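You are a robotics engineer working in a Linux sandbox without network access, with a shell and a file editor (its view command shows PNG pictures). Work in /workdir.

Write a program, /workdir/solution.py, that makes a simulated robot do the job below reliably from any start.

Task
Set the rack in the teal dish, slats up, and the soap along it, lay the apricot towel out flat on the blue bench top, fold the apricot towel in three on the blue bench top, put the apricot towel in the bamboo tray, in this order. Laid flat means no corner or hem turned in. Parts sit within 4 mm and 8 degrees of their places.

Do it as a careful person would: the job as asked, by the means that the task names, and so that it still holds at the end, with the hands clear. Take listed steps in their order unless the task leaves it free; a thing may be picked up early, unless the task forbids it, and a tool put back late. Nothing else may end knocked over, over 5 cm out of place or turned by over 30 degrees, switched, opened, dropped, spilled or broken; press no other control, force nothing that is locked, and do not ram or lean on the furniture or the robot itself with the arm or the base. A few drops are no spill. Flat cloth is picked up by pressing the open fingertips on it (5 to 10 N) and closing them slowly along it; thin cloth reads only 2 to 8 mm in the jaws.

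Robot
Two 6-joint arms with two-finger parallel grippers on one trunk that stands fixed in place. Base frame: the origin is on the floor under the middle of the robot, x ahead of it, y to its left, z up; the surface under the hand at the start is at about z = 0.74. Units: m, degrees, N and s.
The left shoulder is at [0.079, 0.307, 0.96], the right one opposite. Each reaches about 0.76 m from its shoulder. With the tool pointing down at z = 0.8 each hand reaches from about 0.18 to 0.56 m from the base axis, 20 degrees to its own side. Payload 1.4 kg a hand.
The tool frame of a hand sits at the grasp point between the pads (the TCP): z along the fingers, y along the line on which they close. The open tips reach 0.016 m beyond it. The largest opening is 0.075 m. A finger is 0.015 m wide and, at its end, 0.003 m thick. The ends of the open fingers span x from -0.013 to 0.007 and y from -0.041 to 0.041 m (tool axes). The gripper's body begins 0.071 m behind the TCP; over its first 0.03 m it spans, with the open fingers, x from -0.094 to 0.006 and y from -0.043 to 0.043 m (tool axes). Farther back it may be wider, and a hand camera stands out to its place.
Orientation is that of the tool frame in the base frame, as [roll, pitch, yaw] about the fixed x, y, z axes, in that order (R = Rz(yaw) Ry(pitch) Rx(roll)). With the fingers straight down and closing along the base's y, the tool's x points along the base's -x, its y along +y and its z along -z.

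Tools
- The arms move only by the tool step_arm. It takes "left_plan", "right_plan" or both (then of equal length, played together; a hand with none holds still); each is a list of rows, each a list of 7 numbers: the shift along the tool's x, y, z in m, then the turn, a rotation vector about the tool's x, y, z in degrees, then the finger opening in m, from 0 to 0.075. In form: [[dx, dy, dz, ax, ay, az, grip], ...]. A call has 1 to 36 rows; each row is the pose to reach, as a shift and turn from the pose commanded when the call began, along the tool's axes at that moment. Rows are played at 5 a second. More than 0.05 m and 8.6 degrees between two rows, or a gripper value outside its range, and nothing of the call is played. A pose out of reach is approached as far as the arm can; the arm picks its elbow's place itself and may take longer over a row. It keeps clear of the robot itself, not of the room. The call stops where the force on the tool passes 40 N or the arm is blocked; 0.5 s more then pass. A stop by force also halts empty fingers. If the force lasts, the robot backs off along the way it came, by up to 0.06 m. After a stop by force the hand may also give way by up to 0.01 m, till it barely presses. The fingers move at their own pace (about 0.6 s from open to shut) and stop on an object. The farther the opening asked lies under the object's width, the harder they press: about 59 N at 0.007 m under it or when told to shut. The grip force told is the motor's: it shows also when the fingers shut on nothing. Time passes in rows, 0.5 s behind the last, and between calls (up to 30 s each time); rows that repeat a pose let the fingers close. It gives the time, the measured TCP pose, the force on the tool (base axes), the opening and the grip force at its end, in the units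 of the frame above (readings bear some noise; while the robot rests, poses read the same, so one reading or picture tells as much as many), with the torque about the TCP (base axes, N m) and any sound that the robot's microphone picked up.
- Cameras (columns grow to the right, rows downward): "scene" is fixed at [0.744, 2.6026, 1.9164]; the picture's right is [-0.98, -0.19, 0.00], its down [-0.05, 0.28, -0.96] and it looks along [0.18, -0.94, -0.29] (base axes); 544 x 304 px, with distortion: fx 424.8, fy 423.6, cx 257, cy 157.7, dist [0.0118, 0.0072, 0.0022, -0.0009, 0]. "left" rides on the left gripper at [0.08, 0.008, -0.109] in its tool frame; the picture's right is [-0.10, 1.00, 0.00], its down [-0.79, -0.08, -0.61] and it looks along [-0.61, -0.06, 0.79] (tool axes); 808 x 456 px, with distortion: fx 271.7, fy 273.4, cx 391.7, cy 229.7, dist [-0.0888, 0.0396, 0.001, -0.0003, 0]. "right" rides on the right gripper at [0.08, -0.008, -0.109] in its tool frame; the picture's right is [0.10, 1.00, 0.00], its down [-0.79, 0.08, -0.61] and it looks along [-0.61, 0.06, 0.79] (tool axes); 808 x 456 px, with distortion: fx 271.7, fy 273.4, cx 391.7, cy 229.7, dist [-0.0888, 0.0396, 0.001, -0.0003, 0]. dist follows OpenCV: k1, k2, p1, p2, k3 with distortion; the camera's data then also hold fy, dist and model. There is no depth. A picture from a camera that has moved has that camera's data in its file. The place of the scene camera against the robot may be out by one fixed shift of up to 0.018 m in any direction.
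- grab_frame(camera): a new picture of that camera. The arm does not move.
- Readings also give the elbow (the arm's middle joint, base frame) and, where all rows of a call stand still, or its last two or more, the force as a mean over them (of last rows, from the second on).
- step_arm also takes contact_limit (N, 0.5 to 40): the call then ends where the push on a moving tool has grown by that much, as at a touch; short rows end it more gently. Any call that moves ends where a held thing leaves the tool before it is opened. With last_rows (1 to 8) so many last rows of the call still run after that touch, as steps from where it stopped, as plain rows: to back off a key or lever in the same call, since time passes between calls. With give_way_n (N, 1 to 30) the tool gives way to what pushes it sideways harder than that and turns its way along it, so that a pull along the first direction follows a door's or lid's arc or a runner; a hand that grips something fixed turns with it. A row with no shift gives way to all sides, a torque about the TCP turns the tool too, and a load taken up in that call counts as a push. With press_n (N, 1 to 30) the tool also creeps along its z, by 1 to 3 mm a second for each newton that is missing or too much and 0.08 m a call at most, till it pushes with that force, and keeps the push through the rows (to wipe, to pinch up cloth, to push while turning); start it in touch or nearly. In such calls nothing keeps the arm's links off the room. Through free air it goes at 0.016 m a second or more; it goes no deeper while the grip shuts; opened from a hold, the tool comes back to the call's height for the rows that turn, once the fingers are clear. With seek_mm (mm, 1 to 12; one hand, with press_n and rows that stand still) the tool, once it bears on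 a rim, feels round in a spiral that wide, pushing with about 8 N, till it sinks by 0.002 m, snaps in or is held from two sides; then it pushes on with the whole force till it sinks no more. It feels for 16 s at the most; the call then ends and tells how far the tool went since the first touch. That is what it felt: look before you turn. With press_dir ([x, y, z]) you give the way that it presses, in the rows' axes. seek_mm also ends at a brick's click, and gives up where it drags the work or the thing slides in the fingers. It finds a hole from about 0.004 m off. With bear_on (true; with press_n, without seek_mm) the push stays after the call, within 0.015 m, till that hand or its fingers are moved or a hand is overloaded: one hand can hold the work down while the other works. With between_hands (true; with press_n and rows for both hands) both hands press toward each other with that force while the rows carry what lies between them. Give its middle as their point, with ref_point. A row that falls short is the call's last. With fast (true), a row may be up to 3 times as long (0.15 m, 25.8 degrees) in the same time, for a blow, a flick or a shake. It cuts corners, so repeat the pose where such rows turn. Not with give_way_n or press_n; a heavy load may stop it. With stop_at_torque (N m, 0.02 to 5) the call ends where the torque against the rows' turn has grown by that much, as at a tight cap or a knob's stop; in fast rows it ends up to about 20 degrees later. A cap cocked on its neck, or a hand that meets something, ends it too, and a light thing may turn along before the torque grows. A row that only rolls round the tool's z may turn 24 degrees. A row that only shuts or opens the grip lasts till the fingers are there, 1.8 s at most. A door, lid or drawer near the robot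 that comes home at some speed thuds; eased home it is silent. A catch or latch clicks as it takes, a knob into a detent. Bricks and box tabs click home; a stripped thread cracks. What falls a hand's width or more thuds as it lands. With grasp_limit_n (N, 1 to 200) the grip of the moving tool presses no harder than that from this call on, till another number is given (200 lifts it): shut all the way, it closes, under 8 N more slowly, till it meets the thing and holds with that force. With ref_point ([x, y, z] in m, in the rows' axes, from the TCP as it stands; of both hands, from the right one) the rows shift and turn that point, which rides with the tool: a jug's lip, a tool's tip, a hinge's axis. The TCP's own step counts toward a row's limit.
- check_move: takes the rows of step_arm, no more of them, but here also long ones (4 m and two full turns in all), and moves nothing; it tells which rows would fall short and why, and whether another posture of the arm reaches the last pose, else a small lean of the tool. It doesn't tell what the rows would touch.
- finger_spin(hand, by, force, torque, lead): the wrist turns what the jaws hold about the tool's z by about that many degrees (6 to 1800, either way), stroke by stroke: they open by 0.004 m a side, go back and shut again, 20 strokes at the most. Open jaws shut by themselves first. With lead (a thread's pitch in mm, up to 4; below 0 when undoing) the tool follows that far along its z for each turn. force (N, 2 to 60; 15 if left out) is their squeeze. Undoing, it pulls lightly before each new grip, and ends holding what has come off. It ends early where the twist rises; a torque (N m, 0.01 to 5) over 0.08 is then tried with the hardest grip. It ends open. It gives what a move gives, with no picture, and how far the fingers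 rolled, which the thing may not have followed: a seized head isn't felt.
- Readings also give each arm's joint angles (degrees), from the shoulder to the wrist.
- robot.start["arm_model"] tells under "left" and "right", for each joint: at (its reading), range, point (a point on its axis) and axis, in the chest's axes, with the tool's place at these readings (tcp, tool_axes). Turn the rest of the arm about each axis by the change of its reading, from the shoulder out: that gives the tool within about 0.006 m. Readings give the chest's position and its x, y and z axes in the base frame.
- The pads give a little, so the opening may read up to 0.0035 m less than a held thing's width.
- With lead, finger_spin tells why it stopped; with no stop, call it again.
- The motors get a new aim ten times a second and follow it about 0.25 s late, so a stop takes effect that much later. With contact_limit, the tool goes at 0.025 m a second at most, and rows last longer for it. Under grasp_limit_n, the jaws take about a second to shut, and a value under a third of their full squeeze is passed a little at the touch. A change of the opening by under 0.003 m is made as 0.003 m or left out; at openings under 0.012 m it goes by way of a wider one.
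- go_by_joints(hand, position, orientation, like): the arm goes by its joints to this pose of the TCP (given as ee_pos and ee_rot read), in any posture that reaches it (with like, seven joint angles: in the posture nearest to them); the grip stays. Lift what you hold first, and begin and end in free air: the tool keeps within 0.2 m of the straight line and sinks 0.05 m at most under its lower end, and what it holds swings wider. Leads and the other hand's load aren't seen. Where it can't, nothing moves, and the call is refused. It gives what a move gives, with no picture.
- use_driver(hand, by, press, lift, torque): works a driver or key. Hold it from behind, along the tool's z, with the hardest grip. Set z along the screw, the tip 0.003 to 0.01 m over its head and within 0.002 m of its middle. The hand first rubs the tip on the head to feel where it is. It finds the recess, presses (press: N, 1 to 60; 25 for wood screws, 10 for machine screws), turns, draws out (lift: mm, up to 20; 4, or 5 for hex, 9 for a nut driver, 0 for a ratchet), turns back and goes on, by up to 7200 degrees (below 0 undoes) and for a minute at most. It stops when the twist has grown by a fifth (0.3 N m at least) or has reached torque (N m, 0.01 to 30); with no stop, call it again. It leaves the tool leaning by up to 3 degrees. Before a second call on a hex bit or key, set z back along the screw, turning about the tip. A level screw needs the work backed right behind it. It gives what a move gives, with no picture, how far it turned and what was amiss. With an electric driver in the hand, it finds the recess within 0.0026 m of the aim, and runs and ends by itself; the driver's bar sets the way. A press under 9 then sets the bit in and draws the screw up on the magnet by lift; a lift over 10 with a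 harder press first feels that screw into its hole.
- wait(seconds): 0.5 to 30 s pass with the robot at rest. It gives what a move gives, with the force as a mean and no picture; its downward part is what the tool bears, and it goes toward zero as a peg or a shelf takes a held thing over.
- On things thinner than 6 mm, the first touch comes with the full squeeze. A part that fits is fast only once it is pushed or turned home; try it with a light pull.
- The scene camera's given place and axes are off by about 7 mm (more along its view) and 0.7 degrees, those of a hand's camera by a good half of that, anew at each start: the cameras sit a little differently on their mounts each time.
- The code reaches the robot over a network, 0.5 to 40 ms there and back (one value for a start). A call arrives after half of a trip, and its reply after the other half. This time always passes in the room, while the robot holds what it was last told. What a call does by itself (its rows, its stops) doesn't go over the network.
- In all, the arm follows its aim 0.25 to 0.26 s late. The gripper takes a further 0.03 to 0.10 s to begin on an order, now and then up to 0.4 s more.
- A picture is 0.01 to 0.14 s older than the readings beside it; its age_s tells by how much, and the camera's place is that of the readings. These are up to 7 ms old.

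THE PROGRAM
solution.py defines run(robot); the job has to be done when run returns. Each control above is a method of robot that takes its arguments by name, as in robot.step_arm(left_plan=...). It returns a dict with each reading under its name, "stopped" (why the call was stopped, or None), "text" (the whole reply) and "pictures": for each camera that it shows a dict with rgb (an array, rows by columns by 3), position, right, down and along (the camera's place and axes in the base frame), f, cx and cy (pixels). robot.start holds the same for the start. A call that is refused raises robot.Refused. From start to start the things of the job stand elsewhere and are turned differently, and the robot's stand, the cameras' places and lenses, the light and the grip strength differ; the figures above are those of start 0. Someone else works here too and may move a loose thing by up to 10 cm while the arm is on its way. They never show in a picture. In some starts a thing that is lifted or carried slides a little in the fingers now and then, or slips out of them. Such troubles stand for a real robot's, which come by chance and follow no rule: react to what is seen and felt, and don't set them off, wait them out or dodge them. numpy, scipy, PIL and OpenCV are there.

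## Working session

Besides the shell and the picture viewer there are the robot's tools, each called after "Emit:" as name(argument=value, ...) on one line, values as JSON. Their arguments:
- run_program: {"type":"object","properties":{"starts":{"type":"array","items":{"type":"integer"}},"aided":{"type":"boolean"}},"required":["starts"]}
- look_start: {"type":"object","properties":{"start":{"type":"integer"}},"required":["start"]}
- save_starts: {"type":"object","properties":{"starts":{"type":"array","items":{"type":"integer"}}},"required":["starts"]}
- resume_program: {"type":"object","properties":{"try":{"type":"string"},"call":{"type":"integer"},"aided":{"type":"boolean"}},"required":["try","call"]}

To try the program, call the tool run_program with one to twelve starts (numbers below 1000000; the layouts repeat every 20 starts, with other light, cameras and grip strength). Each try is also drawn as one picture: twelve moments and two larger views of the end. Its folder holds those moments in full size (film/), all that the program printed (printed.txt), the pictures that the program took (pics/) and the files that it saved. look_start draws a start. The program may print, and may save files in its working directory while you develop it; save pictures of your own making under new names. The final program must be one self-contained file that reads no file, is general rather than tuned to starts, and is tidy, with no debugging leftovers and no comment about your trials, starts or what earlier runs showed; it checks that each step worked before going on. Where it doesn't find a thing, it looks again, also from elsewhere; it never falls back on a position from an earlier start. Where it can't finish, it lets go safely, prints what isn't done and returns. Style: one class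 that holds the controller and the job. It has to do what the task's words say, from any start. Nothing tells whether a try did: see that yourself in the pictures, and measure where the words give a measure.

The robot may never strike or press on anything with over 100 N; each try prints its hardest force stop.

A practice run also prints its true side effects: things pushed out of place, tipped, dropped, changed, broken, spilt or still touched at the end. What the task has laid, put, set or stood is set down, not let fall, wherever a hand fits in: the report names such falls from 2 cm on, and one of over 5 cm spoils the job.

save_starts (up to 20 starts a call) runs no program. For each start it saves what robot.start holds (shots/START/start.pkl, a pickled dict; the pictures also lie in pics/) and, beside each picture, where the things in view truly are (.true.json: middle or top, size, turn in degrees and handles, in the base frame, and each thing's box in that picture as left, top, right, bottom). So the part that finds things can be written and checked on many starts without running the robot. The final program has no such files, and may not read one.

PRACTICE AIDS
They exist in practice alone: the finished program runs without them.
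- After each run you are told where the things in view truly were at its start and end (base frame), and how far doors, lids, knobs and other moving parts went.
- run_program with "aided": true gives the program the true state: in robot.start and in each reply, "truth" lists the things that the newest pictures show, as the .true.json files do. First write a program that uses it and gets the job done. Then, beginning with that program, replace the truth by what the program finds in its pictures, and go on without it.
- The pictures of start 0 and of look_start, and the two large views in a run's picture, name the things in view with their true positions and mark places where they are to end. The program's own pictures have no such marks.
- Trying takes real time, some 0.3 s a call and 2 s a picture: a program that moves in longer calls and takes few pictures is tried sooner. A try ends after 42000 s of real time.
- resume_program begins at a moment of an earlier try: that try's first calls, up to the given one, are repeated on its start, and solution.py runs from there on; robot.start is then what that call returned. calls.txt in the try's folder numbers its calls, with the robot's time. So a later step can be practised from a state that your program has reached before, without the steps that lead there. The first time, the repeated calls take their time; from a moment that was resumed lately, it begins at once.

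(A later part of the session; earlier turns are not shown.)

```bash
cd /workdir/dev; cat part4_cloth.py part5_clothsight.py
```

```text
    # ------------------------------------------------------------------ handling cloth

    def obstacle_height(self, point, margin):
        """Height of what stands on the bench within a margin of a point; of the basket and the tray, their rims."""
        gaps = {name: self.distance(name, point) for name in STANDING}
        return max(STANDING[name] * (gap < margin and (name == "dish" or gap > -margin - 0.005)) for name, gap in gaps.items())

    def can_be(self, hand, place, axes):
        """Whether the arm reaches a TCP pose with its camera clear of the bench and what stands on it."""
        camera = place + axes @ CAMERA_BODY
        return self.slack(hand, place, axes) > 3 and camera[2] - TOP - self.obstacle_height(camera, 0.035) > 0.033

    def pinch_pose(self, hand, tip, along=None):
        """The easiest TCP pose with both fingertips level at a point, closing along a heading if it can."""
        radial, best = heading(tip - SHOULDER[hand]), (np.inf, None)
        for swing in sorted(np.arange(-90, 91, 7.5), key=abs):
            cost = 0.2 * abs(swing) + (0.0 if along is None else abs(wrap(radial + swing + 90 - along, 180)))
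            for tilt in np.arange(0, min(43, best[0] - cost), 3):
                axes = facing(radial + swing, tilt)
                place = tip - axes @ TIP
                if all(self.slack(hand, place + [0, 0, up], axes) > 3 for up in (0.0, 0.04)):
                    if self.can_be(hand, place, axes):
                        best = cost + tilt, (place, axes)
                    break
        return best[1]

    def air_pose(self, hand, tip, least=0.0, roll=0.0, lean=0.0):
        """TCP pose with the fingertips at a point, tilted outward by least or by as much as the reach needs."""
        best, tilt = None, least
        while tilt < 104:
            axes = rot(2, heading(tip - SHOULDER[hand])) @ rot(1, -tilt) @ rot(0, lean) @ rot(2, roll) @ DOWN
            room = self.slack(hand, tip - axes @ TIP, axes, joints=5)
            if best is None or room > best[0]:
                best = room, tip - axes @ TIP, axes
            if room > 10:
                break
            tilt += np.clip((10 - room) / 4, 0.4, 6.0)
        return best[1:]

    @staticmethod
    def attitude(hand, place, axes):
        """The tilt, roll and lean of a TCP pose, as air_pose takes them."""
        local = rot(2, -heading(place + axes @ TIP - SHOULDER[hand])) @ axes @ DOWN
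        pitch, lean, roll = Rotation.from_matrix(local).as_euler("YXZ", degrees=True)
        return np.array([-pitch, roll, lean])

    def sweep(self, paths, attitudes, speed=0.15):
        """Lead one or both hands' fingertips along equally many points each, starting and ending gently."""
        lines = {hand: np.array([self.tip(hand), *path]) for hand, path in paths.items()}
        legs = np.max([np.linalg.norm(np.diff(line, axis=0), axis=1) for line in lines.values()], 0)
        marks = np.r_[0, np.cumsum(legs + 1e-6)]
        changes = {hand: (self.attitude(hand, *self.pose(hand)), np.array(attitudes[hand], float)) for hand in paths}
        count = int(max(marks[-1] / speed * 5, *(np.abs(b - a).max() / 7 for a, b in changes.values()))) + 5
        pace = np.minimum(1.0, np.minimum(np.arange(count) + 0.5, np.arange(count)[::-1] + 0.5) / 5)
        along = np.cumsum(pace) / pace.sum() * marks[-1]
        rows = {}
        for hand, line in lines.items():
            tips = np.stack([np.interp(along, marks, line[:, k]) for k in range(3)], 1)
            start, end = changes[hand]
            rows[hand] = [(*self.air_pose(hand, tip, *(start + (end - start) * part)), self.grip[hand])
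                          for tip, part in zip(tips, np.minimum(1.0, along / min(marks[-1], 0.4)))]
        return self.play_rows(rows, yielding=all(self.hold.values()))

    def press(self, hand, openings, force, give):
        """Press the fingertips down while they go through these openings; give: how far a leaning hand slides for it."""
        axes = self.pose(hand)[1]
        back = axes.T @ (axes[:, 2] * [-give, -give, 0.0])
        plan = [[float(v) for v in (*(back * (i + 1) / len(openings)), 0, 0, 0, opening)] for i, opening in enumerate(openings)]
        if self.step(**{hand + "_plan": plan}, press_n=force, press_dir=[float(v) for v in -axes[2]], grasp_limit_n=200):
            self.set_grip([hand], openings[-1])
        self.grip[hand], self.lead[hand] = float(openings[-1]), np.zeros(6)

    def pinch(self, hand, place, axes, opening=0.05, force=7, pile=0.006):
        """Pinch up cloth that lies up to pile high under a TCP pose, from just above; tells whether it is in the jaws."""
        self.move(hand, place + [0, 0, pile + 0.004], axes, opening, pace=0.015)
        for attempt in range(3):
            before = self.tip(hand)[2]
            self.press(hand, [opening] * 8, force, 0.0 if attempt else 0.01)
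            if self.tip(hand)[2] < max(TOP + min(pile, 0.016) + 0.004, before - 0.003 if attempt else 0.0):
                break
        if self.tip(hand)[2] > TOP + pile + 0.006:
            return False
        self.press(hand, [*np.arange(opening - 0.006, 0.0115, -0.006), 0.0], force, 0.02)
        self.move(hand, self.pose(hand)[0] + [0, 0, 0.035], pace=0.015)
        return self.has_cloth(hand)

    def has_cloth(self, hand):
        return 0.0009 < self.width(hand) < 0.026 and self.grip[hand] == 0.0

    def let_go(self, hands, opening=OPEN):
        """Open hands and draw them up and back out of the cloth; sideways too, where it hung over a hand."""
        self.set_grip(hands, opening, 3)
        paths, attitudes = {}, {}
        for hand in hands:
            place, axes = self.pose(hand)
            aside = np.zeros(3) if self.hold[hand] in ("flat", None) else axes[:, 0] * [0, 0.06, 0]
            clear = self.tip(hand) + aside - 0.025 * axes[:, 2] + [0, 0, 0.025]
            paths[hand], attitudes[hand] = [clear, clear + [-0.03, 0.015 * SIDE[hand], 0.05]], self.attitude(hand, place, axes)
            self.hold[hand] = None
        self.sweep(paths, attitudes, 0.13)

    def take_from_basket(self):
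        """Pinch the towel up out of its basket, off its middle so that one corner will hang lowest."""
        hand = "right"
        if "basket" not in self.found:
            self.find("basket", hand)
        self.park([OTHER[hand]])
        for attempt in range(8):
            place, axes = self.thing("basket")
            ways = sorted((axes @ [i, j, 0] for i in (-1, 1) for j in (-1, 1)),
                          key=lambda way: way[0] - 2 * way[1])
            way = ways[attempt // 2]
            pose = self.pinch_pose(hand, place + 0.035 * way, heading(way) + 90)
            if pose is None:
                continue
            self.rise([hand], 0.1)
            self.follow({hand: [(pose[0] + [0, 0, up], pose[1], 0.052) for up in (0.11, 0.07)]}, hold=1)
            self.look(hand)
            if np.linalg.norm(self.thing("basket")[0] - place) > 0.012:
                continue
            if self.pinch(hand, *pose, 0.052, pile=0.024):
                self.hold[hand] = "anywhere"
                self.on_bench.discard("basket")
                self.sweep({hand: [at(self.tip(hand), 0.08), at(place, 0.2), at(place, 0.47), at(HANG[hand], HANG_HEIGHT)]},
                           {hand: (0, SIDEWAYS[hand], 0)}, 0.16)
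                return
            self.set_grip([hand], OPEN)

    def lowest_end(self, view, hung, near):
        """How the lowest end of a towel that hangs from a point shows, taken to lie as far off as the point near.

        Gives the ray to its tip, and the width and middle of its lowest few centimetres.
        """
        mask = cv2.morphologyEx(view.mask["towel"].astype(np.uint8), cv2.MORPH_OPEN, np.ones((2, 2), np.uint8))
        contours = [c[:, 0] for c in cv2.findContours(mask, cv2.RETR_EXTERNAL, cv2.CHAIN_APPROX_NONE)[0]
                    if cv2.contourArea(c) > 150]
        if not contours:
            return None
        ways = (self.rays(view, np.vstack(contours)) * view.scale + view.shift) @ view.axes.T
        ahead = unit((near - view.place) * [1, 1, 0])
        points = view.place + ways * ((near - view.place) @ ahead / np.maximum(ways @ ahead, 1e-3))[:, None]
        points = points[(np.linalg.norm((points - hung)[:, :2], axis=1) < 0.16) & (np.abs(hung[2] - points[:, 2] - 0.36) < 0.2)]
        if len(points) < 30:
            return None
        tip = points[points[:, 2] < points[:, 2].min() + 0.002].mean(0)
        sideways = np.cross([0, 0, 1], ahead)
        across = (points - tip)[points[:, 2] < tip[2] + 0.04] @ sideways
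        across = across[np.abs(across) < 0.07]
        return SimpleNamespace(ray=(view.place, tip), width=np.ptp(across), yaw=heading(tip - view.place),
                               aside=sideways * np.clip((across.min() + across.max()) / 2, -0.02, 0.02))

    @staticmethod
    def crossing(rays):
        """The point nearest to some rays, each through two points, and how far it is from each."""
        across = [np.eye(3) - np.outer(unit(b - a), unit(b - a)) for a, b in rays]
        point = np.linalg.solve(sum(across), sum(m @ a for m, (a, _) in zip(across, rays)))
        return point, np.array([np.linalg.norm(m @ (point - a)) for m, (a, _) in zip(across, rays)])

    def sight_corner(self, hand):
        """Look at the hanging towel's lowest corner from all sides that the hand reaches: (corner, sightings)."""
        holder = OTHER[hand]
        hung = self.tip(holder)
        radial, corner, sights = heading(hung - SHOULDER[hand]), at(hung, 0.17), []
        self.rise([hand], 0.15)
        for swing in (35, 13, -10, -32, -55):
            yaw = radial + swing * SIDE[hand]
            back, tilt = (0.14, 62) if sights else (0.17, 52)
            middle = at((corner + hung) / 2, np.clip(corner[2] - TOP, 0.09, 0.3) + 0.06)
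            if self.move(hand, middle - back * rot(2, yaw)[:, 0], facing(yaw, tilt), OPEN, hold=1):
                break
            sight = self.lowest_end(self.look(hand), hung, corner)
            while not sights and self.has_cloth(holder):
                drop = min(0.1 if sight is None else sight.ray[1][2] - TOP - 0.18, hung[2] - TOP - 0.42)
                if drop < 0.07:
                    break
                self.sweep({holder: [hung - [0, 0, drop]]}, {holder: self.attitude(holder, *self.pose(holder))}, 0.1)
                hung = self.tip(holder)
                sight = self.lowest_end(self.look(hand), hung, corner)
            if not self.has_cloth(holder):
                return None, []
            if sight:
                sights.append(sight)
                corner = self.crossing([s.ray for s in sights[-3:]])[0] if len(sights) > 1 else sight.ray[1]
                if np.linalg.norm((corner - hung)[:2]) > 0.15:
                    corner = sight.ray[1]
        if len(sights) < 3:
            return None, []
        while True:
            corner, misses = self.crossing([s.ray for s in sights])
            if misses.max() < 0.01 or len(sights) == 3:
                return corner, sorted(sights, key=lambda sight: sight.width)
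            del sights[misses.argmax()]

    def take_lowest(self, hand):
        """Take the lowest corner of the towel that hangs from the other hand, as nearly edge on as can be."""
        corner, sights = self.sight_corner(hand)
        for attempt, sight in enumerate(sights[:3]):
            yaw, hung = sight.yaw, self.tip(OTHER[hand])
            ahead = rot(2, yaw)[:, 0]
            axes = next((a for a in (facing(yaw, tilt) for tilt in (85, 78, 72, 66, 58))
                         if all(self.can_be(hand, corner + [0, 0, 0.015] - back * ahead, a) for back in (0.0, 0.045, 0.09))), None)
            if axes is None or corner[2] < TOP + 0.075:
                continue
            now = self.pose(hand)[0]
            ring = [corner + [0, 0, 0.06] - 0.14 * rot(2, a)[:, 0] for a in np.linspace(heading(corner - now), yaw, 4)[1:]]
            self.follow({hand: [(p, facing(heading(corner - p), 66), OPEN) for p in ring]
                        + [(corner + [0, 0, 0.015] - 0.09 * ahead, axes, OPEN)]}, hold=2)
            fresh = self.lowest_end(self.look(hand), hung, corner)
            if fresh is None or np.linalg.norm(fresh.ray[1] - corner) > 0.08 or fresh.ray[1][2] < TOP + 0.07:
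                continue
            goal = fresh.ray[1] + fresh.aside + [0, 0, 0.015] + 0.004 * ahead
            self.note("fresh", fresh.ray[1], round(yaw), round(fresh.width, 3))
            self.follow({hand: [(goal - 0.06 * ahead, axes, None), (goal, axes, None)]}, pace=0.02, hold=1)
            self.set_grip([hand], 0.0, 4, grasp_limit_n=200)
            if self.has_cloth(hand) and self.width(hand) < (0.008 if attempt else 0.0055):
                self.hold[hand] = "hanging"
                return True
            self.set_grip([hand], OPEN, 2)
            self.move(hand, goal - 0.1 * ahead, axes, pace=0.025)
        return False

    # ------------------------------------------------------------------ seeing the towel on the bench

    def views_of(self, points, back=0.08, height=0.17, tilt=32.0, sideways=False):
        """For each hand a picture of the bench around a point, from behind it or from the hand's side."""
        self.rise(list(points), min(height, 0.1))
        ways = {}
        for hand, point in points.items():
            out = (point - SHOULDER[hand]) * [1, 1, 0]
            tip = at(SHOULDER[hand] + unit(out) * min(np.linalg.norm(out) - back, 0.755), height)
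            ways[hand] = [(*self.air_pose(hand, tip, tilt, SIDEWAYS[hand] * sideways), OPEN)]
        self.follow(ways, hold=1)
        return [self.look(hand) for hand in points]

    def chart(self, views, height=0.003):
        """The bench from above in cells of CELL: where cloth and bare bench show, and the cloth's outlines, largest first."""
        origin = self.thing("bench")[0][:2] - np.array(SIZE["bench"][:2]) / 2
        shape = (np.array(SIZE["bench"][:2]) / CELL).astype(int)
        points = np.c_[origin + np.indices(shape).reshape(2, -1).T * CELL, np.full(shape.prod(), TOP + height)]
        plain = (np.min([self.distance(name, points) for name in STANDING], 0) > 0.015).reshape(shape)
        beside_basket = (self.distance("basket", points) < 0.02).reshape(shape)
        votes, pale_votes = np.zeros((2, *shape))
        orange, whitish = np.zeros((2, *shape), bool)
        for view in views:
            pixels = self.project(view, points).reshape(*shape, 2)
            r, g, b = np.moveaxis(self.sample(view.relative, pixels), 2, 0)
            inside = ((pixels > 2) & (pixels < np.array(view.dark.shape[::-1]) - 3)).all(2)
            towel, bright = (inside & (self.sample(view.mask[name].astype(np.float32), pixels) > 0.5)
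                             for name in ("towel", "wood or towel"))
            warm = inside & plain & (r > 1.62 * b) & (r > 1.08 * g) & (g > 1.15 * b) & (r > 0.8)
            bare = inside & (r < 1.62 * b) & (b > 0.3) & (b > 0.8 * g) & ~towel
            pale = inside & (r > 1.2 * b) & (g > 1.04 * b) & (b > 0.5)
            weight = np.linalg.norm(points - view.place, axis=1).reshape(shape) ** -3
            votes += ((towel | warm) * 1.0 - bare) * weight
            pale_votes += ((towel | warm | pale) * 1.0 - (bare & ~pale)) * weight
            orange |= towel | (bright & plain)
            whitish |= inside & (r > 1.12 * b) & (b > 0.6)
        cloth = cv2.morphologyEx((votes > 0).astype(np.uint8), cv2.MORPH_OPEN, np.ones((2, 2), np.uint8))
        between = cv2.morphologyEx(cloth, cv2.MORPH_CLOSE, cv2.getStructuringElement(cv2.MORPH_ELLIPSE, (21, 21))) > 0
        stripe = (whitish & between) | ((pale_votes > 0) & plain & (cv2.dilate(cloth, np.ones((9, 9), np.uint8)) > 0))
        count, labels = cv2.connectedComponents(cloth | stripe)
        share = np.bincount(labels[orange], minlength=count) / np.bincount(labels.ravel())
        cloth = cv2.morphologyEx(((share > 0.15)[labels] & (labels > 0)).astype(np.uint8), cv2.MORPH_CLOSE, np.ones((3, 3), np.uint8))
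        contours = sorted(cv2.findContours(cloth, cv2.RETR_EXTERNAL, cv2.CHAIN_APPROX_NONE)[0], key=cv2.contourArea, reverse=True)
        return SimpleNamespace(origin=origin, cloth=cloth, bare=((votes < 0) | beside_basket) & (cloth == 0),
                               outlines=[origin + c[:, 0, ::-1] * CELL for c in contours if cv2.contourArea(c) * CELL ** 2 > 0.0012])

    @staticmethod
    def cells(chart, layer, points):
        """A layer of a chart at points; False off the chart."""
        index = np.round((np.atleast_2d(points)[:, :2] - chart.origin) / CELL).astype(int)
        inside = ((index >= 0) & (index < layer.shape)).all(1)
        return inside & (layer[tuple(np.where(inside, index.T, 0))] > 0)

    def fit_corner(self, chart, point, inward):
        """The square wedge near a point and a heading that best fits the cloth: (misfit, apex, heading)."""
        leg = np.array([[a, b] for a in np.arange(0.014, 0.05, 0.003) for b in (0.002, 0.005, -0.002, -0.005)])
        marks = np.vstack([leg, leg[:, ::-1]])
        shifts = (np.indices((13, 13)).reshape(2, -1).T - 6) * CELL
        fits = []
        for way in inward + np.arange(-20, 21, 4):
            points = point + shifts[:, None] + marks @ rot(2, way - 45)[:2, :2].T
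            misfit = (self.cells(chart, chart.cloth, points.reshape(-1, 2)).reshape(len(shifts), -1) != (marks.min(1) > 0)).mean(1)
            fits += [(misfit.min(), point + shifts[misfit == misfit.min()].mean(0), way)]
        return min(fits, key=lambda fit: fit[0])

    def corners_in(self, chart, bare=0.5):
        """Square corners of the cloth with that share of bare bench round them: (place, heading into the cloth, shorter leg)."""
        found, steps = [], np.arange(0.0, 0.1, 0.005)[:, None]
        for outline in chart.outlines:
            ring = np.vstack([outline, outline[:1]])
            marks = np.r_[0, np.cumsum(np.linalg.norm(np.diff(ring, axis=0), axis=1))]
            line = np.stack([np.interp(np.arange(0, marks[-1], CELL), marks, ring[:, k]) for k in range(2)], 1)
            ahead, behind = np.roll(line, -15, 0) - line, np.roll(line, 15, 0) - line
            sharp = (ahead * behind).sum(1) / (np.linalg.norm(ahead, axis=1) * np.linalg.norm(behind, axis=1) + 1e-9)
            for i in np.flatnonzero((sharp > -0.55) & (sharp >= np.max([np.roll(sharp, k) for k in range(-10, 11)], 0))):
                misfit, apex, inward = self.fit_corner(chart, line[i], heading(unit(ahead[i]) + unit(behind[i])))
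                u, v = rot(2, inward - 45)[:2, :2].T
                sides = [[apex + steps * a + aside * b for aside in (0.007, -0.009)] for a, b in ((u, v), (v, u))]
                clear = min(self.cells(chart, chart.bare, outside[:8]).mean() for _, outside in sides)
                legs = [np.argmin(np.r_[(self.cells(chart, chart.cloth, inside) & ~self.cells(chart, chart.cloth, outside))[3:], False]) + 3
                        for inside, outside in sides]
                if misfit < 0.15 and clear > bare:
                    found.append((at(apex, 0.0), wrap(inward), min(legs) * 0.005))
        return found

    @staticmethod
    def same_corner(corners, known, within):
        """Of some corners, the one that lies and points most like a known one; None if none does."""
        alike = [c for c in corners if np.linalg.norm(c[0] - known[0]) < within and abs(wrap(c[1] - known[1])) < 45]
        return min(alike, key=lambda c: np.linalg.norm(c[0] - known[0]), default=None)

    def edge_near(self, chart, point, outward):
        """Where the cloth ends against the bare bench, on the line through a point; None if that doesn't show."""
        steps, ends = np.arange(-0.06, 0.06, CELL), []
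        for aside in np.arange(-0.04, 0.041, 0.005):
            line = point + aside * np.cross([0, 0, 1], outward) + steps[:, None] * outward
            cloth = np.flatnonzero(self.cells(chart, chart.cloth, line))
            if len(cloth) > 3 and self.cells(chart, chart.bare, line)[cloth[-1]:cloth[-1] + 5].any():
                ends.append(steps[cloth[-1]] + CELL / 2)
        return point + np.median(ends) * outward if len(ends) > 3 else None

    @staticmethod
    def measure(chart):
        """The largest piece of cloth in a chart: its span from left to right and its depth, and how true its corners are."""
        if not chart.outlines:
            return None
        outline = chart.outlines[0].astype(np.float32)
        ahead, across, _ = rot(2, wrap(cv2.minAreaRect(outline)[2], 90)).T
        local = outline @ np.array([ahead, across])[:, :2].T
        corners = {(i, j): at(outline[(local @ [i, j]).argmax()], 0.0) for i in (-1, 1) for j in (-1, 1)}
        low, high = np.percentile(local, [8, 92], axis=0)
        return SimpleNamespace(chart=chart, ahead=ahead, across=across, corners=corners, area=cv2.contourArea(outline),
                               middle=at(np.array([ahead, across]).T @ (low + high) / 2, 0.0),
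                               depth=high[0] - low[0], span=high[1] - low[1], extent=np.ptp(local, axis=0),
                               diagonal=min(np.linalg.norm(corners[1, j] - corners[-1, -j]) for j in (-1, 1)))

    def inspect(self, middle, depth, height=0.003):
        """Measure the towel round a point with both hands' cameras: from behind, and from its sides.

        A far corner that is curled under stands up, and from behind it looks as if it lay flat.
        """
        views = self.views_of({hand: middle + [-0.07, 0.16 * SIDE[hand], 0.0] for hand in HANDS}, 0.14, 0.3, 22)
        self.note("inspect0", self.measure(self.chart(views, height)))
        views += self.views_of({hand: middle + [0.3 * depth, 0.2 * SIDE[hand], 0.0] for hand in HANDS}, 0.0, 0.22, 30, True)
        towel = self.measure(self.chart(views, height))
        self.note("inspect", towel)
        return towel
```

```bash
cd /workdir/dev; cat part6_spread.py; cat g_common.py; cat /tmp/full.py; cat build.sh ev.sh lg.sh
```

```text
    # ------------------------------------------------------------------ laying the towel out

    def free_spot(self, size, yaw, wish):
        """The middle of a rectangle on the bench, as little beyond and beside a wished place as the things around allow."""
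        grid = np.array([[x, y, 0.0] for x in np.linspace(-0.5, 0.5, 10) for y in np.linspace(-0.5, 0.5, 16)]) * [*size, 0]
        shifts = np.array([[x, y, 0.0] for x in np.arange(0.0, 0.2, 0.005) for y in np.arange(-0.16, 0.165, 0.01)])
        points = at(wish, 0.0) + shifts[:, None] + grid @ rot(2, yaw).T
        gaps = {name: self.distance(name, points).min(1) for name in STANDING}
        lack = sum(weight * np.maximum(0.0, margin - gaps[name]) for name, margin, weight in
                   (("dish", 0.027, 12), ("tray", 0.018, 12), ("basket", 0.018, 12), ("basket", 0.045, 0.9)))
        return at(wish, 0.0) + shifts[(lack + shifts[:, 0] + 0.5 * np.abs(shifts[:, 1])).argmin()]

    def site(self):
        """The middle of the towel's near edge when it lies flat, with the end away from the dish in reach of both hands."""
        x, y, _ = self.thing("dish")[0]
        aside = (0.06 + 0.5 * max(0.0, x - 0.37)) * (1 if y > -0.07 else -1)
        return self.free_spot(TOWEL[::-1], 0.0, (0.44 + TOWEL[1] / 2, aside)) - [TOWEL[1] / 2, 0, 0]

    @staticmethod
    def farthest(site, half, reach):
        """How far beyond the site both hands get, that far to its sides, with a reach from their shoulders."""
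        return SHOULDER["left"][0] + np.sqrt(reach ** 2 - (SHOULDER["left"][1] - half + abs(site[1])) ** 2) - site[0]

    def turn_line(self, ends, attitudes):
        """Lead both hands to new points, turning the towel between them as a line that grows no longer than at its ends."""
        (a0, b0), (a1, b1) = [self.tip(hand) for hand in HANDS], [ends[hand] for hand in HANDS]
        d0, d1 = a0 - b0, a1 - b1
        paths = {hand: [] for hand in HANDS}
        for t in np.arange(1, 9) / 8:
            angle = np.arctan2(d0[2], d0[1]) * (1 - t) + np.arctan2(d1[2], d1[1]) * t
            length = np.hypot(*d0[1:]) * (1 - t) + np.hypot(*d1[1:]) * t
            span = np.array([d0[0] * (1 - t) + d1[0] * t, length * np.cos(angle), length * np.sin(angle)]) * (1 - 0.2 * t * (1 - t))
            for hand in HANDS:
                paths[hand].append((a0 + b0) / 2 * (1 - t) + (a1 + b1) / 2 * t + SIDE[hand] * span / 2)
        return self.sweep(paths, attitudes)

    def apart(self):
        return np.linalg.norm(self.tip("left") - self.tip("right"))

    def lead_edge(self, middles, attitudes, speed, half, skew=0.0):
        """Lead the middle of the level edge between the hands along points; tells whether both hold on."""
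        if self.both_hold():
            self.sweep({hand: [middle + half * SIDE[hand] * rot(2, skew)[:, 1] for middle in middles] for hand in HANDS}, attitudes, speed)
        return self.both_hold()

    def hand_over(self, hand):
        """With both hands on the hanging towel, bring them level and let go with the other one."""
        site, half = self.site(), 0.45 * self.apart()
        self.turn_line({h: at(site + [0.1, half * SIDE[h], 0], 0.3) for h in HANDS}, {h: (40, SIDEWAYS[h], 0) for h in HANDS})
        if self.has_cloth(hand):
            self.let_go([OTHER[hand]])

    def make_room(self, hand):
        """Take a free hand out of the middle of the bench."""
        if self.tip(hand)[1] * SIDE[hand] < 0.17:
            self.rise([hand], 0.13)
            self.move(hand, *self.air_pose(hand, at((0.42, 0.24 * SIDE[hand]), 0.22), 40), OPEN)

    def hang(self, hand, lean=0.0):
        """Let the towel hang from a hand alone, clear of the bench; tells whether it does."""
        tip, top = self.tip(hand), at(HANG[hand], HANG_HEIGHT - 0.0005 * abs(lean))
        ahead, height = max(self.site()[0] + 0.08, top[0]), tip[2] - TOP
        path = [top]
        if height < 0.4:
            self.make_room(OTHER[hand])
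            path = [at(tip, max(0.1, height)), at((ahead, 0.7 * tip[1]), max(0.33, height)), at((ahead, 0.3 * tip[1]), 0.55), top]
        if lean or np.linalg.norm(tip - top) > 0.04:
            self.sweep({hand: path}, {hand: (60, SIDEWAYS[hand], lean)}, 0.16)
        return self.has_cloth(hand) and np.linalg.norm(self.tip(hand) - top) < 0.05

    def set_down(self, hand):
        """Lay what a hand has of the towel loosely on the bench, and let go."""
        self.make_room(OTHER[hand])
        site = self.site() + [0.0, 0.05 * SIDE[hand], 0.0]
        height = max(0.1, self.tip(hand)[2] - TOP)
        steps = ((0.08, height), (0.08, min(height, 0.3)), (0.14, 0.06))
        self.sweep({hand: [at(self.tip(hand), height), *(at(site + [ahead, 0, 0], up) for ahead, up in steps)]}, {hand: (0, 0, 0)})
        self.let_go([hand])

    def lay_flap(self):
        """With the towel held by two opposite corners, lay it down so that its free corners trail toward the robot."""
        site, half = self.site(), min(self.apart(), 0.48) / 2
        far = min(0.22, self.farthest(site, half, 0.72))
        attitudes = {hand: (55, SIDEWAYS[hand], 0) for hand in HANDS}
        self.turn_line({hand: at(site + [0, half * SIDE[hand], 0], 0.33) for hand in HANDS}, attitudes)
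        self.note("spread")
        return self.lead_edge([at(site + [ahead, 0, 0], up) for ahead, up in ((0.005, 0.245), (0.055, 0.18), (far, 0.065))], attitudes, 0.12, half)

    def corner_pose(self, hand, corner, hem=None, deeper=0.0):
        """The TCP pose for pinching a corner that lies on the bench: across its diagonal, or across the hem with that heading."""
        place, inward, _ = corner
        if hem is None:
            return self.pinch_pose(hand, place + (0.034 + deeper) * rot(2, inward)[:, 0], inward + 90 + 12 * SIDE[hand])
        sense = np.sign(wrap(hem - inward, 180))
        tip = place + (0.017 + deeper) * rot(2, inward - 45 * sense)[:, 0] + 0.02 * rot(2, inward + 45 * sense)[:, 0]
        return self.pinch_pose(hand, tip, inward - 22 * sense)

    def hover(self, hand, place, axes):
        """Go over a TCP pose at the bench, with the fingers out of the camera's way, and look: the chart."""
        above = place + [0, 0, 0.055] - 0.025 * unit(axes[:, 0] * [-1, -1, 0])
        self.rise([hand], 0.08)
        self.follow({hand: [(above + [0, 0, 0.04], axes, OPEN), (above, axes, OPEN)]}, hold=1)
        return self.chart([self.look(hand)])

    def corners_near(self, hand, point):
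        """The corners that lie flat around a point and point toward the robot."""
        corners = self.corners_in(self.chart(self.views_of({hand: point})))
        self.note("corners", corners)
        return [corner for corner in corners if abs(corner[1]) < 100]

    def take_corner(self, hand, corners, near, within, hem=None):
        """Pinch up the plainest of the corners that lie within some distance of a point; tells whether the hand has it."""
        corners = [c for c in corners if np.linalg.norm(c[0] - near) < within and self.corner_pose(hand, c, hem)]
        corner = min(corners, key=lambda c: np.linalg.norm(c[0] - near) - 2 * c[2], default=None)
        for attempt in range(4 if corner else 0):
            again = self.same_corner(self.corners_in(self.hover(hand, *self.corner_pose(hand, corner, hem)), 0.2), corner, 0.035)
            self.note("again", [again] if again else [])
            if again and self.corner_pose(hand, again, hem):
                corner = again
            elif attempt or hem is None:
                return False
            pose = self.corner_pose(hand, corner, hem, 0.0035 * attempt)
            if pose and self.pinch(hand, *pose, 0.05 if hem is None else 0.046) and self.width(hand) < 0.007:
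                self.hold[hand], self.clamp[hand] = "flat", rot(2, -corner[1]) @ pose[1]
                return True
            self.let_go([hand])
        return False

    def take_near_corner(self, hand, towel):
        """Pinch up the towel's near corner on a hand's side, if it lies flat."""
        near = towel.corners[-1, SIDE[hand]]
        return self.take_corner(hand, self.corners_near(hand, near), near, 0.07)

    def draw_nearer(self, hand, point):
        """Rake cloth that lies too far out for a pinch toward the robot, with shut fingertips."""
        back = unit((SHOULDER[hand] - point) * [1, 1, 0])
        self.rise([hand], 0.12)
        self.follow({hand: [(*self.air_pose(hand, at(point, height), 0, SIDEWAYS[hand]), 0.0) for height in (0.12, 0.04)]})
        axes = self.pose(hand)[1]
        rows = [[float(v) for v in (*(axes.T @ back * length), 0, 0, 0, 0)] for length in np.r_[[0.0] * 12, np.arange(1, 9) * 0.011]]
        self.step(**{hand + "_plan": rows}, press_n=5, press_dir=[float(v) for v in -axes[2]])
        self.move(hand, self.pose(hand)[0] + [0, 0, 0.1], opening=OPEN)

    def take_anywhere(self, towel):
        """Pinch the towel up wherever a hand gets at it."""
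        depth = cv2.distanceTransform(towel.chart.cloth, cv2.DIST_L2, 3) * CELL
        cells = np.argwhere(depth[::5, ::5] > min(0.022, 0.7 * depth.max())) * 5
        points = np.c_[towel.chart.origin + cells * CELL, np.full(len(cells), TOP)]
        outline = towel.chart.outlines[0].astype(np.float32)
        points = [p for p in points if cv2.pointPolygonTest(outline, (p[0], p[1]), False) > 0 and self.distance("dish", p) > 0.045
                  and min(abs(self.distance(name, p)) for name in ("tray", "basket")) > 0.035]
        options = sorted(((np.linalg.norm((p - SHOULDER[hand])[:2]), hand, p) for p in points for hand in HANDS), key=lambda o: o[0])
        if not options:
            raise RuntimeError("the towel lies where no hand gets at it")
        poses = [(hand, self.pinch_pose(hand, point)) for _, hand, point in options[:72:6]]
        poses = [(hand, pose) for hand, pose in poses if pose]
        if not poses:
            self.draw_nearer(*options[0][1:])
        for hand, pose in poses[::3]:
            self.make_room(OTHER[hand])
            self.hover(hand, pose[0] + [0, 0, 0.03], pose[1])
            if self.pinch(hand, *pose, 0.055, pile=0.035):
                self.hold[hand] = "anywhere"
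                return
            self.let_go([hand])

    def take_hold(self, towel):
        """Pinch up both near corners of a towel that lies nearly flat, else one corner, else any part of it."""
        if towel.area > 0.8 * TOWEL[0] * TOWEL[1] and abs(towel.span - TOWEL[0]) < 0.04:
            for hand in HANDS:
                self.take_near_corner(hand, towel)
        corners = [c for c in self.corners_in(towel.chart) if abs(c[1]) < 100]
        for corner in sorted(corners, key=lambda c: c[0][0] - 3 * c[2])[:2]:
            hand = "left" if corner[0][1] > 0 else "right"
            if not any(self.hold.values()):
                self.make_room(OTHER[hand])
                self.take_corner(hand, [corner], corner[0], 0.01)
        if not any(self.hold.values()):
            self.take_anywhere(towel)

    def edge_attitude(self, hand, tip, skew=0.0):
        """How a hand at a point is turned so as not to twist its corner, while the edge between the hands is that far askew."""
        if self.hold[hand] == "hanging":
            return 50, SIDEWAYS[hand], 0
        axes = rot(2, skew - 45 * SIDE[hand]) @ self.clamp[hand]
        tilt, roll, lean = self.attitude(hand, tip - axes @ TIP, axes)
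        return max(tilt, 0.0), np.clip(roll, -86, 86), 0.6 * lean

    def lay_down(self):
        """Let the towel hang by both corners of a long edge, lay it down and let go.

        By corners that were pinched up flat, it is drawn toward the robot and comes to lie flat;
        its free edge grazes the bench first, so that it trails and doesn't curl under.
        Else it is drawn away, so that its free corners lie flat within reach.
        """
        site, half = self.site(), TOWEL[0] / 2 - 0.03
        ends = {hand: at(site + [0.13, half * SIDE[hand], 0], 0.34) for hand in HANDS}
        attitudes = {hand: self.edge_attitude(hand, ends[hand]) for hand in HANDS}
        self.turn_line(ends, attitudes)
        self.note("curtain")
        if "hanging" in self.hold.values():
            steps = (0.0, 0.31), (0.0, 0.27), (0.03, 0.21), (0.12, 0.11), (min(0.23, self.farthest(site, half, 0.71)), 0.055)
        else:
            far = min(0.37, self.farthest(site, half, 0.77))
            steps = (far, 0.28), (far, 0.25), (0.65 * far, 0.18), (0.085, 0.06), (0.05, 0.035), (0.025, 0.028), (0.025, 0.012)
        middles = [at(site + [ahead, 0, 0], up) for ahead, up in steps]
        if self.lead_edge(middles[:1], attitudes, 0.13, half) and self.lead_edge(middles[1:], attitudes, 0.11, half):
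            self.note("laid")
            self.let_go(HANDS, 0.05)

    def both_hold(self):
        return all(self.has_cloth(hand) for hand in HANDS)

    def find_second_corner(self, holder, misses):
        """One step from a hold with one hand toward both corners of a long edge; tells whether it got on."""
        taker = OTHER[holder]
        if not (self.hang(holder, (0, 30, -30)[misses % 3] * SIDE[holder]) and self.take_lowest(taker)):
            return False
        self.note("taken", round(self.apart(), 3))
        if self.hold[holder] == "anywhere" or self.apart() < 0.42:
            self.hand_over(taker)
            return True
        if not self.lay_flap():
            return False
        self.let_go([taker])
        self.note("flap")
        site = self.site()
        places = {hand: site + [0.06, 0.125 * SIDE[hand], 0] for hand in HANDS}
        corners = self.corners_near(taker, places[taker] - [0.02, 0, 0])
        if not self.take_corner(taker, corners, places[taker], 0.1):
            if misses or self.hold[holder] == "hanging":
                self.let_go([holder])
            return False
        if self.hold[holder] == "hanging" and not any(np.linalg.norm(c[0] - places[holder]) < 0.1 for c in corners):
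            # The other flap is rolled up; it unrolls when the towel hangs from the new corner alone.
            self.let_go([holder])
            return True
        # The other flap may lie over the edge between the hands: it falls off when that edge is steep.
        low = at((site[0] + 0.1, self.tip(taker)[1]), 0.07)
        ends = {taker: low, holder: low + [0.02, 0.14 * SIDE[holder], 0.35]}
        self.turn_line(ends, {hand: self.edge_attitude(hand, ends[hand]) for hand in HANDS})
        self.note("steep")
        return True

    def find_towel(self):
        """Measure the towel where it is laid out; look over the whole bench if it isn't there."""
        towel = self.inspect(self.site() + [TOWEL[1] / 2, 0, 0], TOWEL[1])
        if towel is None or towel.area < 0.012:
            towel = self.measure(self.chart(list(self.lookouts("right"))))
        if towel is None:
            raise RuntimeError("the towel is not to be seen")
        return towel

    def lies_flat(self, towel):
        """Whether the whole towel shows, with no corner or hem turned in, on the bare bench top."""
        clear = all(self.distance(name, np.array(list(towel.corners.values()))).min() > -0.003 for name in STANDING)
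        return (clear and towel.area > 0.94 * TOWEL[0] * TOWEL[1] and towel.diagonal > np.hypot(*TOWEL) - 0.028
                and towel.span > TOWEL[0] - 0.022 and towel.depth > TOWEL[1] - 0.005)

    def spread_out(self):
        """Lay the towel out flat anew, from wherever it is; gives its measures."""
        misses = 0
        for attempt in range(24):
            for hand in HANDS:
                if self.hold[hand] and not self.has_cloth(hand):
                    self.let_go([hand])
            holders = [hand for hand in HANDS if self.hold[hand]]
            self.note("round", self.hold)
            if len(holders) == 2:
                self.lay_down()
            elif holders and misses < 4:
                misses = 0 if self.find_second_corner(holders[0], misses) else misses + 1
            elif holders:
                self.set_down(holders[0])
            elif "basket" in self.on_bench:
                self.take_from_basket()
                self.on_bench.discard("basket")
            else:
                towel = self.find_towel()
                if attempt and self.lies_flat(towel):
                    return towel
                self.take_hold(towel)
                misses = 0
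        raise RuntimeError("the towel would not lie flat")
def done(J):
    J.robot.save(); t=J.towel_truth(); print(J.robot.n,'w',J.width('left'),J.width('right'),'sim',J.robot.time,'real', round(time.time() - J.robot.t0))
def grab(J,h,pt,along=None,op=0.05,force=7,pile=.008):
    o=J.pinch_pose(h,at(pt,0),along); log('  pinch pose',h,pt,along,o and (round(heading(o[1][:,1])-90),round(np.degrees(np.arccos(-o[1][2,2])))))
    if o is None: raise RuntimeError('no pinch pose')
    p,R=o
    J.rise([h],0.09); J.follow({h:[(p+[0,0,.09],R,op),(p+[0,0,.05],R,op)]},hold=1); J.look(h)
    ok=J.pinch(h,p,R,op,force,pile); J.look(h); J.say('pinched %s %.4f'%(ok,J.width(h))); return ok
def prep(J):
    J.survey(); J.park(['left'])
    if 'basket' not in J.found: J.find('basket','right')
    if 'tray' not in J.found: J.find('tray','left')
def near(J,h):
    K=J.corners(); d=np.linalg.norm(K-J.tip(h),axis=1); return 'ABCD'[d.argmin()]+' %.3f'%d.min()
def run(robot):
    J = begin(robot); J.LIMIT=540; J.HEM=START%20 in (0,4,8,11,15,1)
    for name in ('fold','put_in_tray','check_parts','seat'):
        def wrap_(f,name):
            def g(*a):
                r=f(*a); log('  ##',name.upper(),J.robot.n,round(J.robot.time),bool(r),J.true_off('rack','dish'),'|',J.true_off('soap','dish')); return r
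            return g
        setattr(Dev,name,wrap_(getattr(Dev,name),name))
    try: J.run()
    except Exception: print(traceback.format_exc()[-600:])
    print('steps',J.steps_done); done(J)
#!/bin/bash
# build.sh [harness main file]  -> ../solution.py ; always writes core.py
cd /workdir/dev
cat part[0-9]*.py > core.py
if [ -n "$1" ]; then cat core.py harness.py $1 > ../solution.py; else cp core.py ../solution.py; fi
python3 -c "import ast;ast.parse(open('/workdir/solution.py').read())"
#!/bin/bash
# ev.sh run-glob : compact events
for r in $(ls -d /workdir/runs/$1 | sort -t t -k3 -n); do echo "== ${r##*/}"; python3 - $r/log.txt <<'P'
import sys,re,ast
out=[]; t_=0
for l in open(sys.argv[1]):
    m=re.match(r'\d+ (\d+)\.\d ',l)
    if m: t_=m.group(1)
    if 'stopped in' in l: out.append('!'+l.split('hand): ')[-1][4:9].strip())
    if '## ' not in l: continue
    w=l.split('## ')[1].split(); t=w[0]
    if t=='round': out.append('\n '+w[1]+'@'+str(t_)+':'+''.join(k[0].upper()+v[0] for k,v in re.findall(r"'(left|right)': '(\w+)'",l)))
    elif t in('fresh','inspect0','held','seen'): pass
    elif t=='taken': out.append('T%s %s'%(w[2][1:],' '.join(x for x in w[3:5] if x[0] in 'LR')))
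    elif t in('corners','again'): out.append(t[0]+'['+','.join(re.findall(r"'([A-D]\d+)'",l))+']')
    elif t=='inspect':
        m=re.search(r'span (\S+) depth (\S+) .*area (\S+) diag (\S+) flat (\w).*TRUE (\S+)',l); out.append('I(%s)'%(' '.join(m.groups()).replace('0.','.') if m else 'none'))
    elif t=='stroke':
        if not out[-1].startswith('s'): out.append('s')
        else: out[-1]+='s'
    elif t.isupper(): out.append('%s@%s%s'%(t[:4],w[2],w[3][0] if t[0] in 'FP' else ''))
    elif t in('stack','thin'): out.append(t+'('+' '.join(w[2:5 if t=='stack' else 4]).replace('0.','.')+')')
    elif t in('curtain','steep','spread'): out.append(t[:3]+'('+' '.join(x for x in w[2:4] if x[0] in 'LR')+')')
    else: out.append(t[:4]+'('+l.split()[-1].replace('0.','.')+')')
print(' '.join(out))
P
done
#!/bin/bash
# lg.sh run-glob regex [cols]
for r in $(ls -d /workdir/runs/$1 | sort -t t -k3 -n); do echo "== ${r##*/}"; grep -v '^[0-9]* look' $r/log.txt | sed 's/play_rows<//; s/\], \[/|/g; s/, /,/g; s/0\./\./g' | grep -E "$2" | cut -c1-${3:-140}; done
```

```bash
cd /workdir; ls runs | awk -F_ '{print $1}' | sort | uniq -c | tr '\n' ' '; echo; grep -l -E "## (stack|thin)" runs/*/log.txt | tr '\n' ' '; echo; grep -h -E "## (stack|thin)" runs/*/log.txt | cut -c1-150 | head -60; cat /tmp/m.py; cat dev/harness.py
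```

```text
      1 002       1 003       4 004       1 005       3 006       2 007       3 008       4 009       4 010       1 011       1 012       6 013       8 014       6 015       1 016       1 017       1 018      10 019      12 020      12 021       3 022       4 023       1 024       1 025       1 026       1 027       1 028       1 029       1 030       1 031       1 032       1 033       1 034      12 035 
runs/020_start111/log.txt runs/026_start147/log.txt runs/029_start147/log.txt runs/030_start147/log.txt runs/031_start147/log.txt runs/034_start147/log.txt runs/035_start200/log.txt runs/035_start201/log.txt runs/035_start209/log.txt runs/035_start211/log.txt runs/035_start215/log.txt 
  ## stack 129 LD103 [[606, 80, 19], [628, 122, 24], [736, -3, 40], [573, -55, 10]] 0.35
  ## stack 201 0.0066 LC34 [[504, -63, 3], [522, 162, 5], [635, 154, 12], [633, 57, 7]] 0.23
  ## stack 194 0.0043 LC104 [[492, -175, 7], [756, -180, 3], [749, 265, 3], [518, 269, 3]] 0.96
  ## stack 222 0.0069 LD62 [[479, 142, 33], [522, -105, 22], [680, -66, 3], [592, 184, 5]] 0.36
  ## stack 210 0.0046 LD71 [[455, 136, 35], [527, -100, 24], [650, -80, 3], [605, 181, 3]] 0.35
  ## stack 214 0.032 0.0109 0.0 LD64 [[487, 65, 115], [535, -79, 21], [658, -75, 3], [603, 86, 103]] 0.22
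  ## stack 317 0.032 0.0106 0.0 LC76 [[637, -176, 3], [646, 25, 114], [515, 40, 114], [471, -100, 8]] 0.27
  ## stack 270 0.032 0.0097 0.0 LC47 [[498, -95, 4], [458, 78, 121], [554, 107, 125], [636, -56, 3]] 0.23
  ## stack 281 0.032 0.0078 0.56 LD70 [[631, 84, 3], [610, -173, 3], [464, -104, 11], [519, 31, 115]] 0.3
  ## thin 282 0.032 0.0078 LD68 [[686, 79, 5], [610, -173, 3], [464, -105, 11], [542, 93, 22]] 0.35
  ## stack 299 0.042 0.011 0.0 LD59 [[661, 2, 116], [608, -163, 3], [469, -75, 10], [552, 41, 112]] 0.23
  ## stack 366 0.032 0.0072 0.67 LB79 [[579, -59, 20], [533, 78, 80], [650, 210, 5], [729, -43, 3]] 0.33
  ## thin 367 0.032 0.0072 LB85 [[579, -59, 20], [527, 117, 24], [652, 209, 3], [729, -43, 3]] 0.38
  ## stack 384 0.042 0.0087 0.67 LB68 [[577, -41, 20], [544, 95, 82], [651, 226, 9], [728, -27, 3]] 0.32
  ## thin 385 0.042 0.0087 LB76 [[577, -41, 20], [531, 145, 27], [651, 227, 3], [728, -27, 3]] 0.37
  ## stack 402 0.036 0.0063 0.89 LB69 [[571, -23, 20], [550, 98, 98], [652, 240, 9], [722, -10, 3]] 0.31
  ## thin 403 0.036 0.0063 LB73 [[571, -23, 20], [545, 151, 43], [650, 240, 3], [722, -10, 3]] 0.36
  ## stack 420 0.05 0.0075 0.78 LB70 [[577, -5, 21], [537, 112, 107], [635, 264, 16], [726, 18, 3]] 0.31
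  ## thin 421 0.05 0.0075 LB73 [[577, -4, 22], [537, 159, 39], [635, 266, 3], [726, 18, 3]] 0.37
  ## stack 242 0.032 0.0105 0.0 LC69 [[618, -65, 5], [626, 116, 99], [498, 118, 137], [460, -7, 8]] 0.23
def main(J):
    J.let_go(HANDS,0.05); J.note('flat'); STANDING["rack"]=0.0; site=J.site(); J.site=site.copy
    t=J.find_towel()
    f=J.fold(t); log('FOLDED',f is not None)
    if f is None: return
    log('TRAY',J.put_in_tray(f))
def run(robot):
    J = begin(robot,('021_start147',160))
    for k in ('FOLD','ROLL','END','LIMIT','ROUNDS'): J.__dict__.pop(k,None)
    J.SNAP={k:['left'] for k in ('over tray','down')}; J.clamp=dict.fromkeys(HANDS); J.hold=dict.fromkeys(HANDS,'flat')
    base=J.LAYS[0][1]
    relift=base[:-1]+[(-.095,0,.025),(-.085,0,.075),(-.105,0,.06),(-.1,0,.022)]
    J.LAYS=[(0,base),(-25,base),(0,relift),(0,base)]
    try: main(J)
    except Exception: print(traceback.format_exc()[-600:])
    done(J)


# ======================= development harness (not part of the final program) =======================
import re, os, sys, pickle, time, traceback
sys.path.insert(0, '/workdir/dev')
import overlay
np.set_printoptions(precision=3, suppress=True, linewidth=200)
START = int(os.getcwd().split('start')[-1]) if 'start' in os.getcwd() else 0
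LOG = open('log.txt', 'w', buffering=1)
def log(*a): print(*a, file=LOG)
class Spy:
    def __init__(s, robot, n=0):
        s.r = robot; s.start = robot.start; s.Refused = robot.Refused; s.n = n; s.job = None; s.truth = {}; s.t0 = time.time(); s.time = 0
        for t in robot.start.get('truth', []): s.truth[t['name']] = t
    def __getattr__(s, name):
        f = getattr(s.r, name)
        def g(**k):
            s.save(); r = f(**k); s.n += 1; s.time = r.get('time_s', s.time)
            for t in r.get('truth', []): s.truth[t['name']] = t
            who = '<'.join(fr.name for fr in traceback.extract_stack()[-2:-7:-1] if fr.name not in ('step', 'follow', 'look', 'run', 'main', '<module>'))
            if name == 'step_arm':
                hs = [h for h in HANDS if h + '_plan' in k]; s.job.reading.update(r)
                log(s.n, '%.1f' % s.time, who, len(k[hs[0] + '_plan']), *[f"{h[0].upper()}{(s.job.tip(h) - [0, 0, TOP]).round(3)} w{r[h + '_gripper_width']:.4f} F{r[h + '_wrist_force']}" for h in hs], (r['stopped'] or '')[:90], *[x[:200] for x in r['text'].splitlines() if re.search('short|reach|clear of|itself', x)][:1])
            return r
        return g
    def save(s):
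        d = {k: v for k, v in s.job.__dict__.items() if k != 'robot'}
        d['reading'] = {k: v for k, v in d['reading'].items() if k not in ('pictures', 'text')}
        os.makedirs('st', exist_ok=True); pickle.dump(d, open(f'st/{s.n}.pkl', 'wb'))
class Dev(BenchJob):
    def look(s, hand):
        before = {k: pickle.loads(pickle.dumps(v)) for k, v in s.__dict__.items() if k not in ('robot', 'reading')}
        before['reading'] = {k: v for k, v in s.reading.items() if k not in ('pictures', 'text')}
        v = super().look(hand); n = s.robot.n
        pickle.dump(dict(pic=v.picture, cam=hand, job=before, truth=dict(s.robot.truth)), open(f'p{n:03d}_{hand}.pkl', 'wb'))
        t = s.towel_truth()
        log(n, 'look', hand, sorted(v.seen - {'bench'}))
        return v
    def report(s, tag, name, pose):
        d = s.thing('dish'); e = pose[0] + pose[1][:, 2] * SIZE[name][2] / 2 - d[0] - [0, 0, .008]
        log('   ', tag, name, 'est', (e * 1e3).round(1), round(wrap(heading(pose[1][:, 0]) - heading(d[1][:, 0]), 180), 1), round(np.degrees(np.arccos(min(1, pose[1][2, 2])))), 'true', s.true_off(name, 'dish'))
    def held_pose(s, v, name, held):
        h = super().held_pose(v, name, held); s.report('held' if h is not held else 'NOT SEEN held', name, (v.tool[0] + v.tool[1] @ h[0], v.tool[1] @ h[1])); return h
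    def part_seen(s, v, name):
        p = super().part_seen(v, name)
        if p is not None and np.linalg.norm(p[0] - s.thing('dish')[0]) < .05: s.report('seen', name, p)
        return p
    def shift(s):
        return np.r_[s.thing('dish')[0][:2] - s.robot.truth['teal soap dish']['centre'][:2], 0]
    def corners(s): return np.array(s.towel_truth()['own_corners']) + s.shift()
    def say(s, tag):
        t = s.towel_truth(); log('  ##', tag, t['own_corners'], t['lies_open'], t['top_z'])
    def note(s, tag, *x):
        K = s.corners() - [0, 0, TOP]; t = s.towel_truth()
        def nm(p): d = np.linalg.norm(K + [0, 0, TOP] - p, axis=1); return 'ABCD'[d.argmin()] + '%d' % (d.min() * 1e3)
        if tag in ('corners', 'again'): log('  ##', tag, [(c[0][:2].round(3).tolist(), round(c[1]), round(float(c[2]), 3), nm(c[0])) for c in x[0]])
        elif tag[:7] == 'inspect':
            w = x[0]; d = lambda a, b: int(np.linalg.norm(K[a] - K[b]) * 1e3)
            log('  ##', tag, s.robot.n, w and 'mid %s yaw %d span %.3f depth %.3f ext %s area %.4f diag %.3f flat %s' % (w.middle[:2].round(3), heading(w.ahead), w.span, w.depth, w.extent.round(3), w.area, w.diagonal, s.lies_flat(w)),
                'TRUE', t['lies_open'], 'top', int((t['top_z'] - TOP) * 1e3), 'diag', d(0, 2), d(1, 3), (K * 1e3).round().astype(int).tolist(), {k: v for k, v in t.items() if k not in ('name', 'centre', 'corners', 'own_corners', 'top_z', 'lies_open', 'box')} or '')
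        elif tag == 'fresh': log('  ##', tag, (x[0] - [0, 0, TOP]).round(3), nm(x[0]), *x[1:])
        else: log('  ##', tag, s.robot.n, *x, *[h[0].upper() + nm(s.tip(h)) for h in HANDS if s.has_cloth(h)], (K * 1e3).round().astype(int).tolist(), *(['box', ((np.array(t['corners']) + s.shift())[:, :2] * 1e3).round().astype(int).tolist(), 'top', int((t['top_z'] - TOP) * 1e3)] if tag in ('stroke', 'down') else []), t['lies_open'])
        if tag == 'round' and s.robot.time > s.LIMIT: raise RuntimeError('time')
        for h in s.SNAP.get(tag, ()):
            pic = s.robot.grab_frame(camera=h)['pictures'][h]; pickle.dump(dict(pic=pic), open(f'p{s.robot.n:03d}_{tag.replace(" ", "")}.pkl', 'wb'))
    LIMIT, SNAP = 1e9, {}
    def towel_truth(s): return s.robot.truth.get('apricot towel')
    def true_off(s, a, b):
        T = s.robot.truth; N = dict(dish='teal soap dish', rack='slatted soap rack', soap='lavender guest soap')
        if N[a] not in T or N[b] not in T: return None
        A, B = T[N[a]], T[N[b]]
        return '%s %d %d' % (((np.array(A['centre']) - B['centre']) * 1e3).round().astype(int), wrap(A['yaw'] - B['yaw'], 180), A['tilt'])
def begin(robot, resume=None):
    """resume=(try, call): take the job's state from that try"""
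    spy = Spy(robot, resume[1] if resume else 0)
    if resume:
        J = Dev.__new__(Dev); J.__dict__.update(pickle.load(open(f'/workdir/runs/{resume[0]}/st/{resume[1]}.pkl', 'rb'))); J.robot = spy
    else:
        J = Dev(spy)
    spy.job = J
    return J
```

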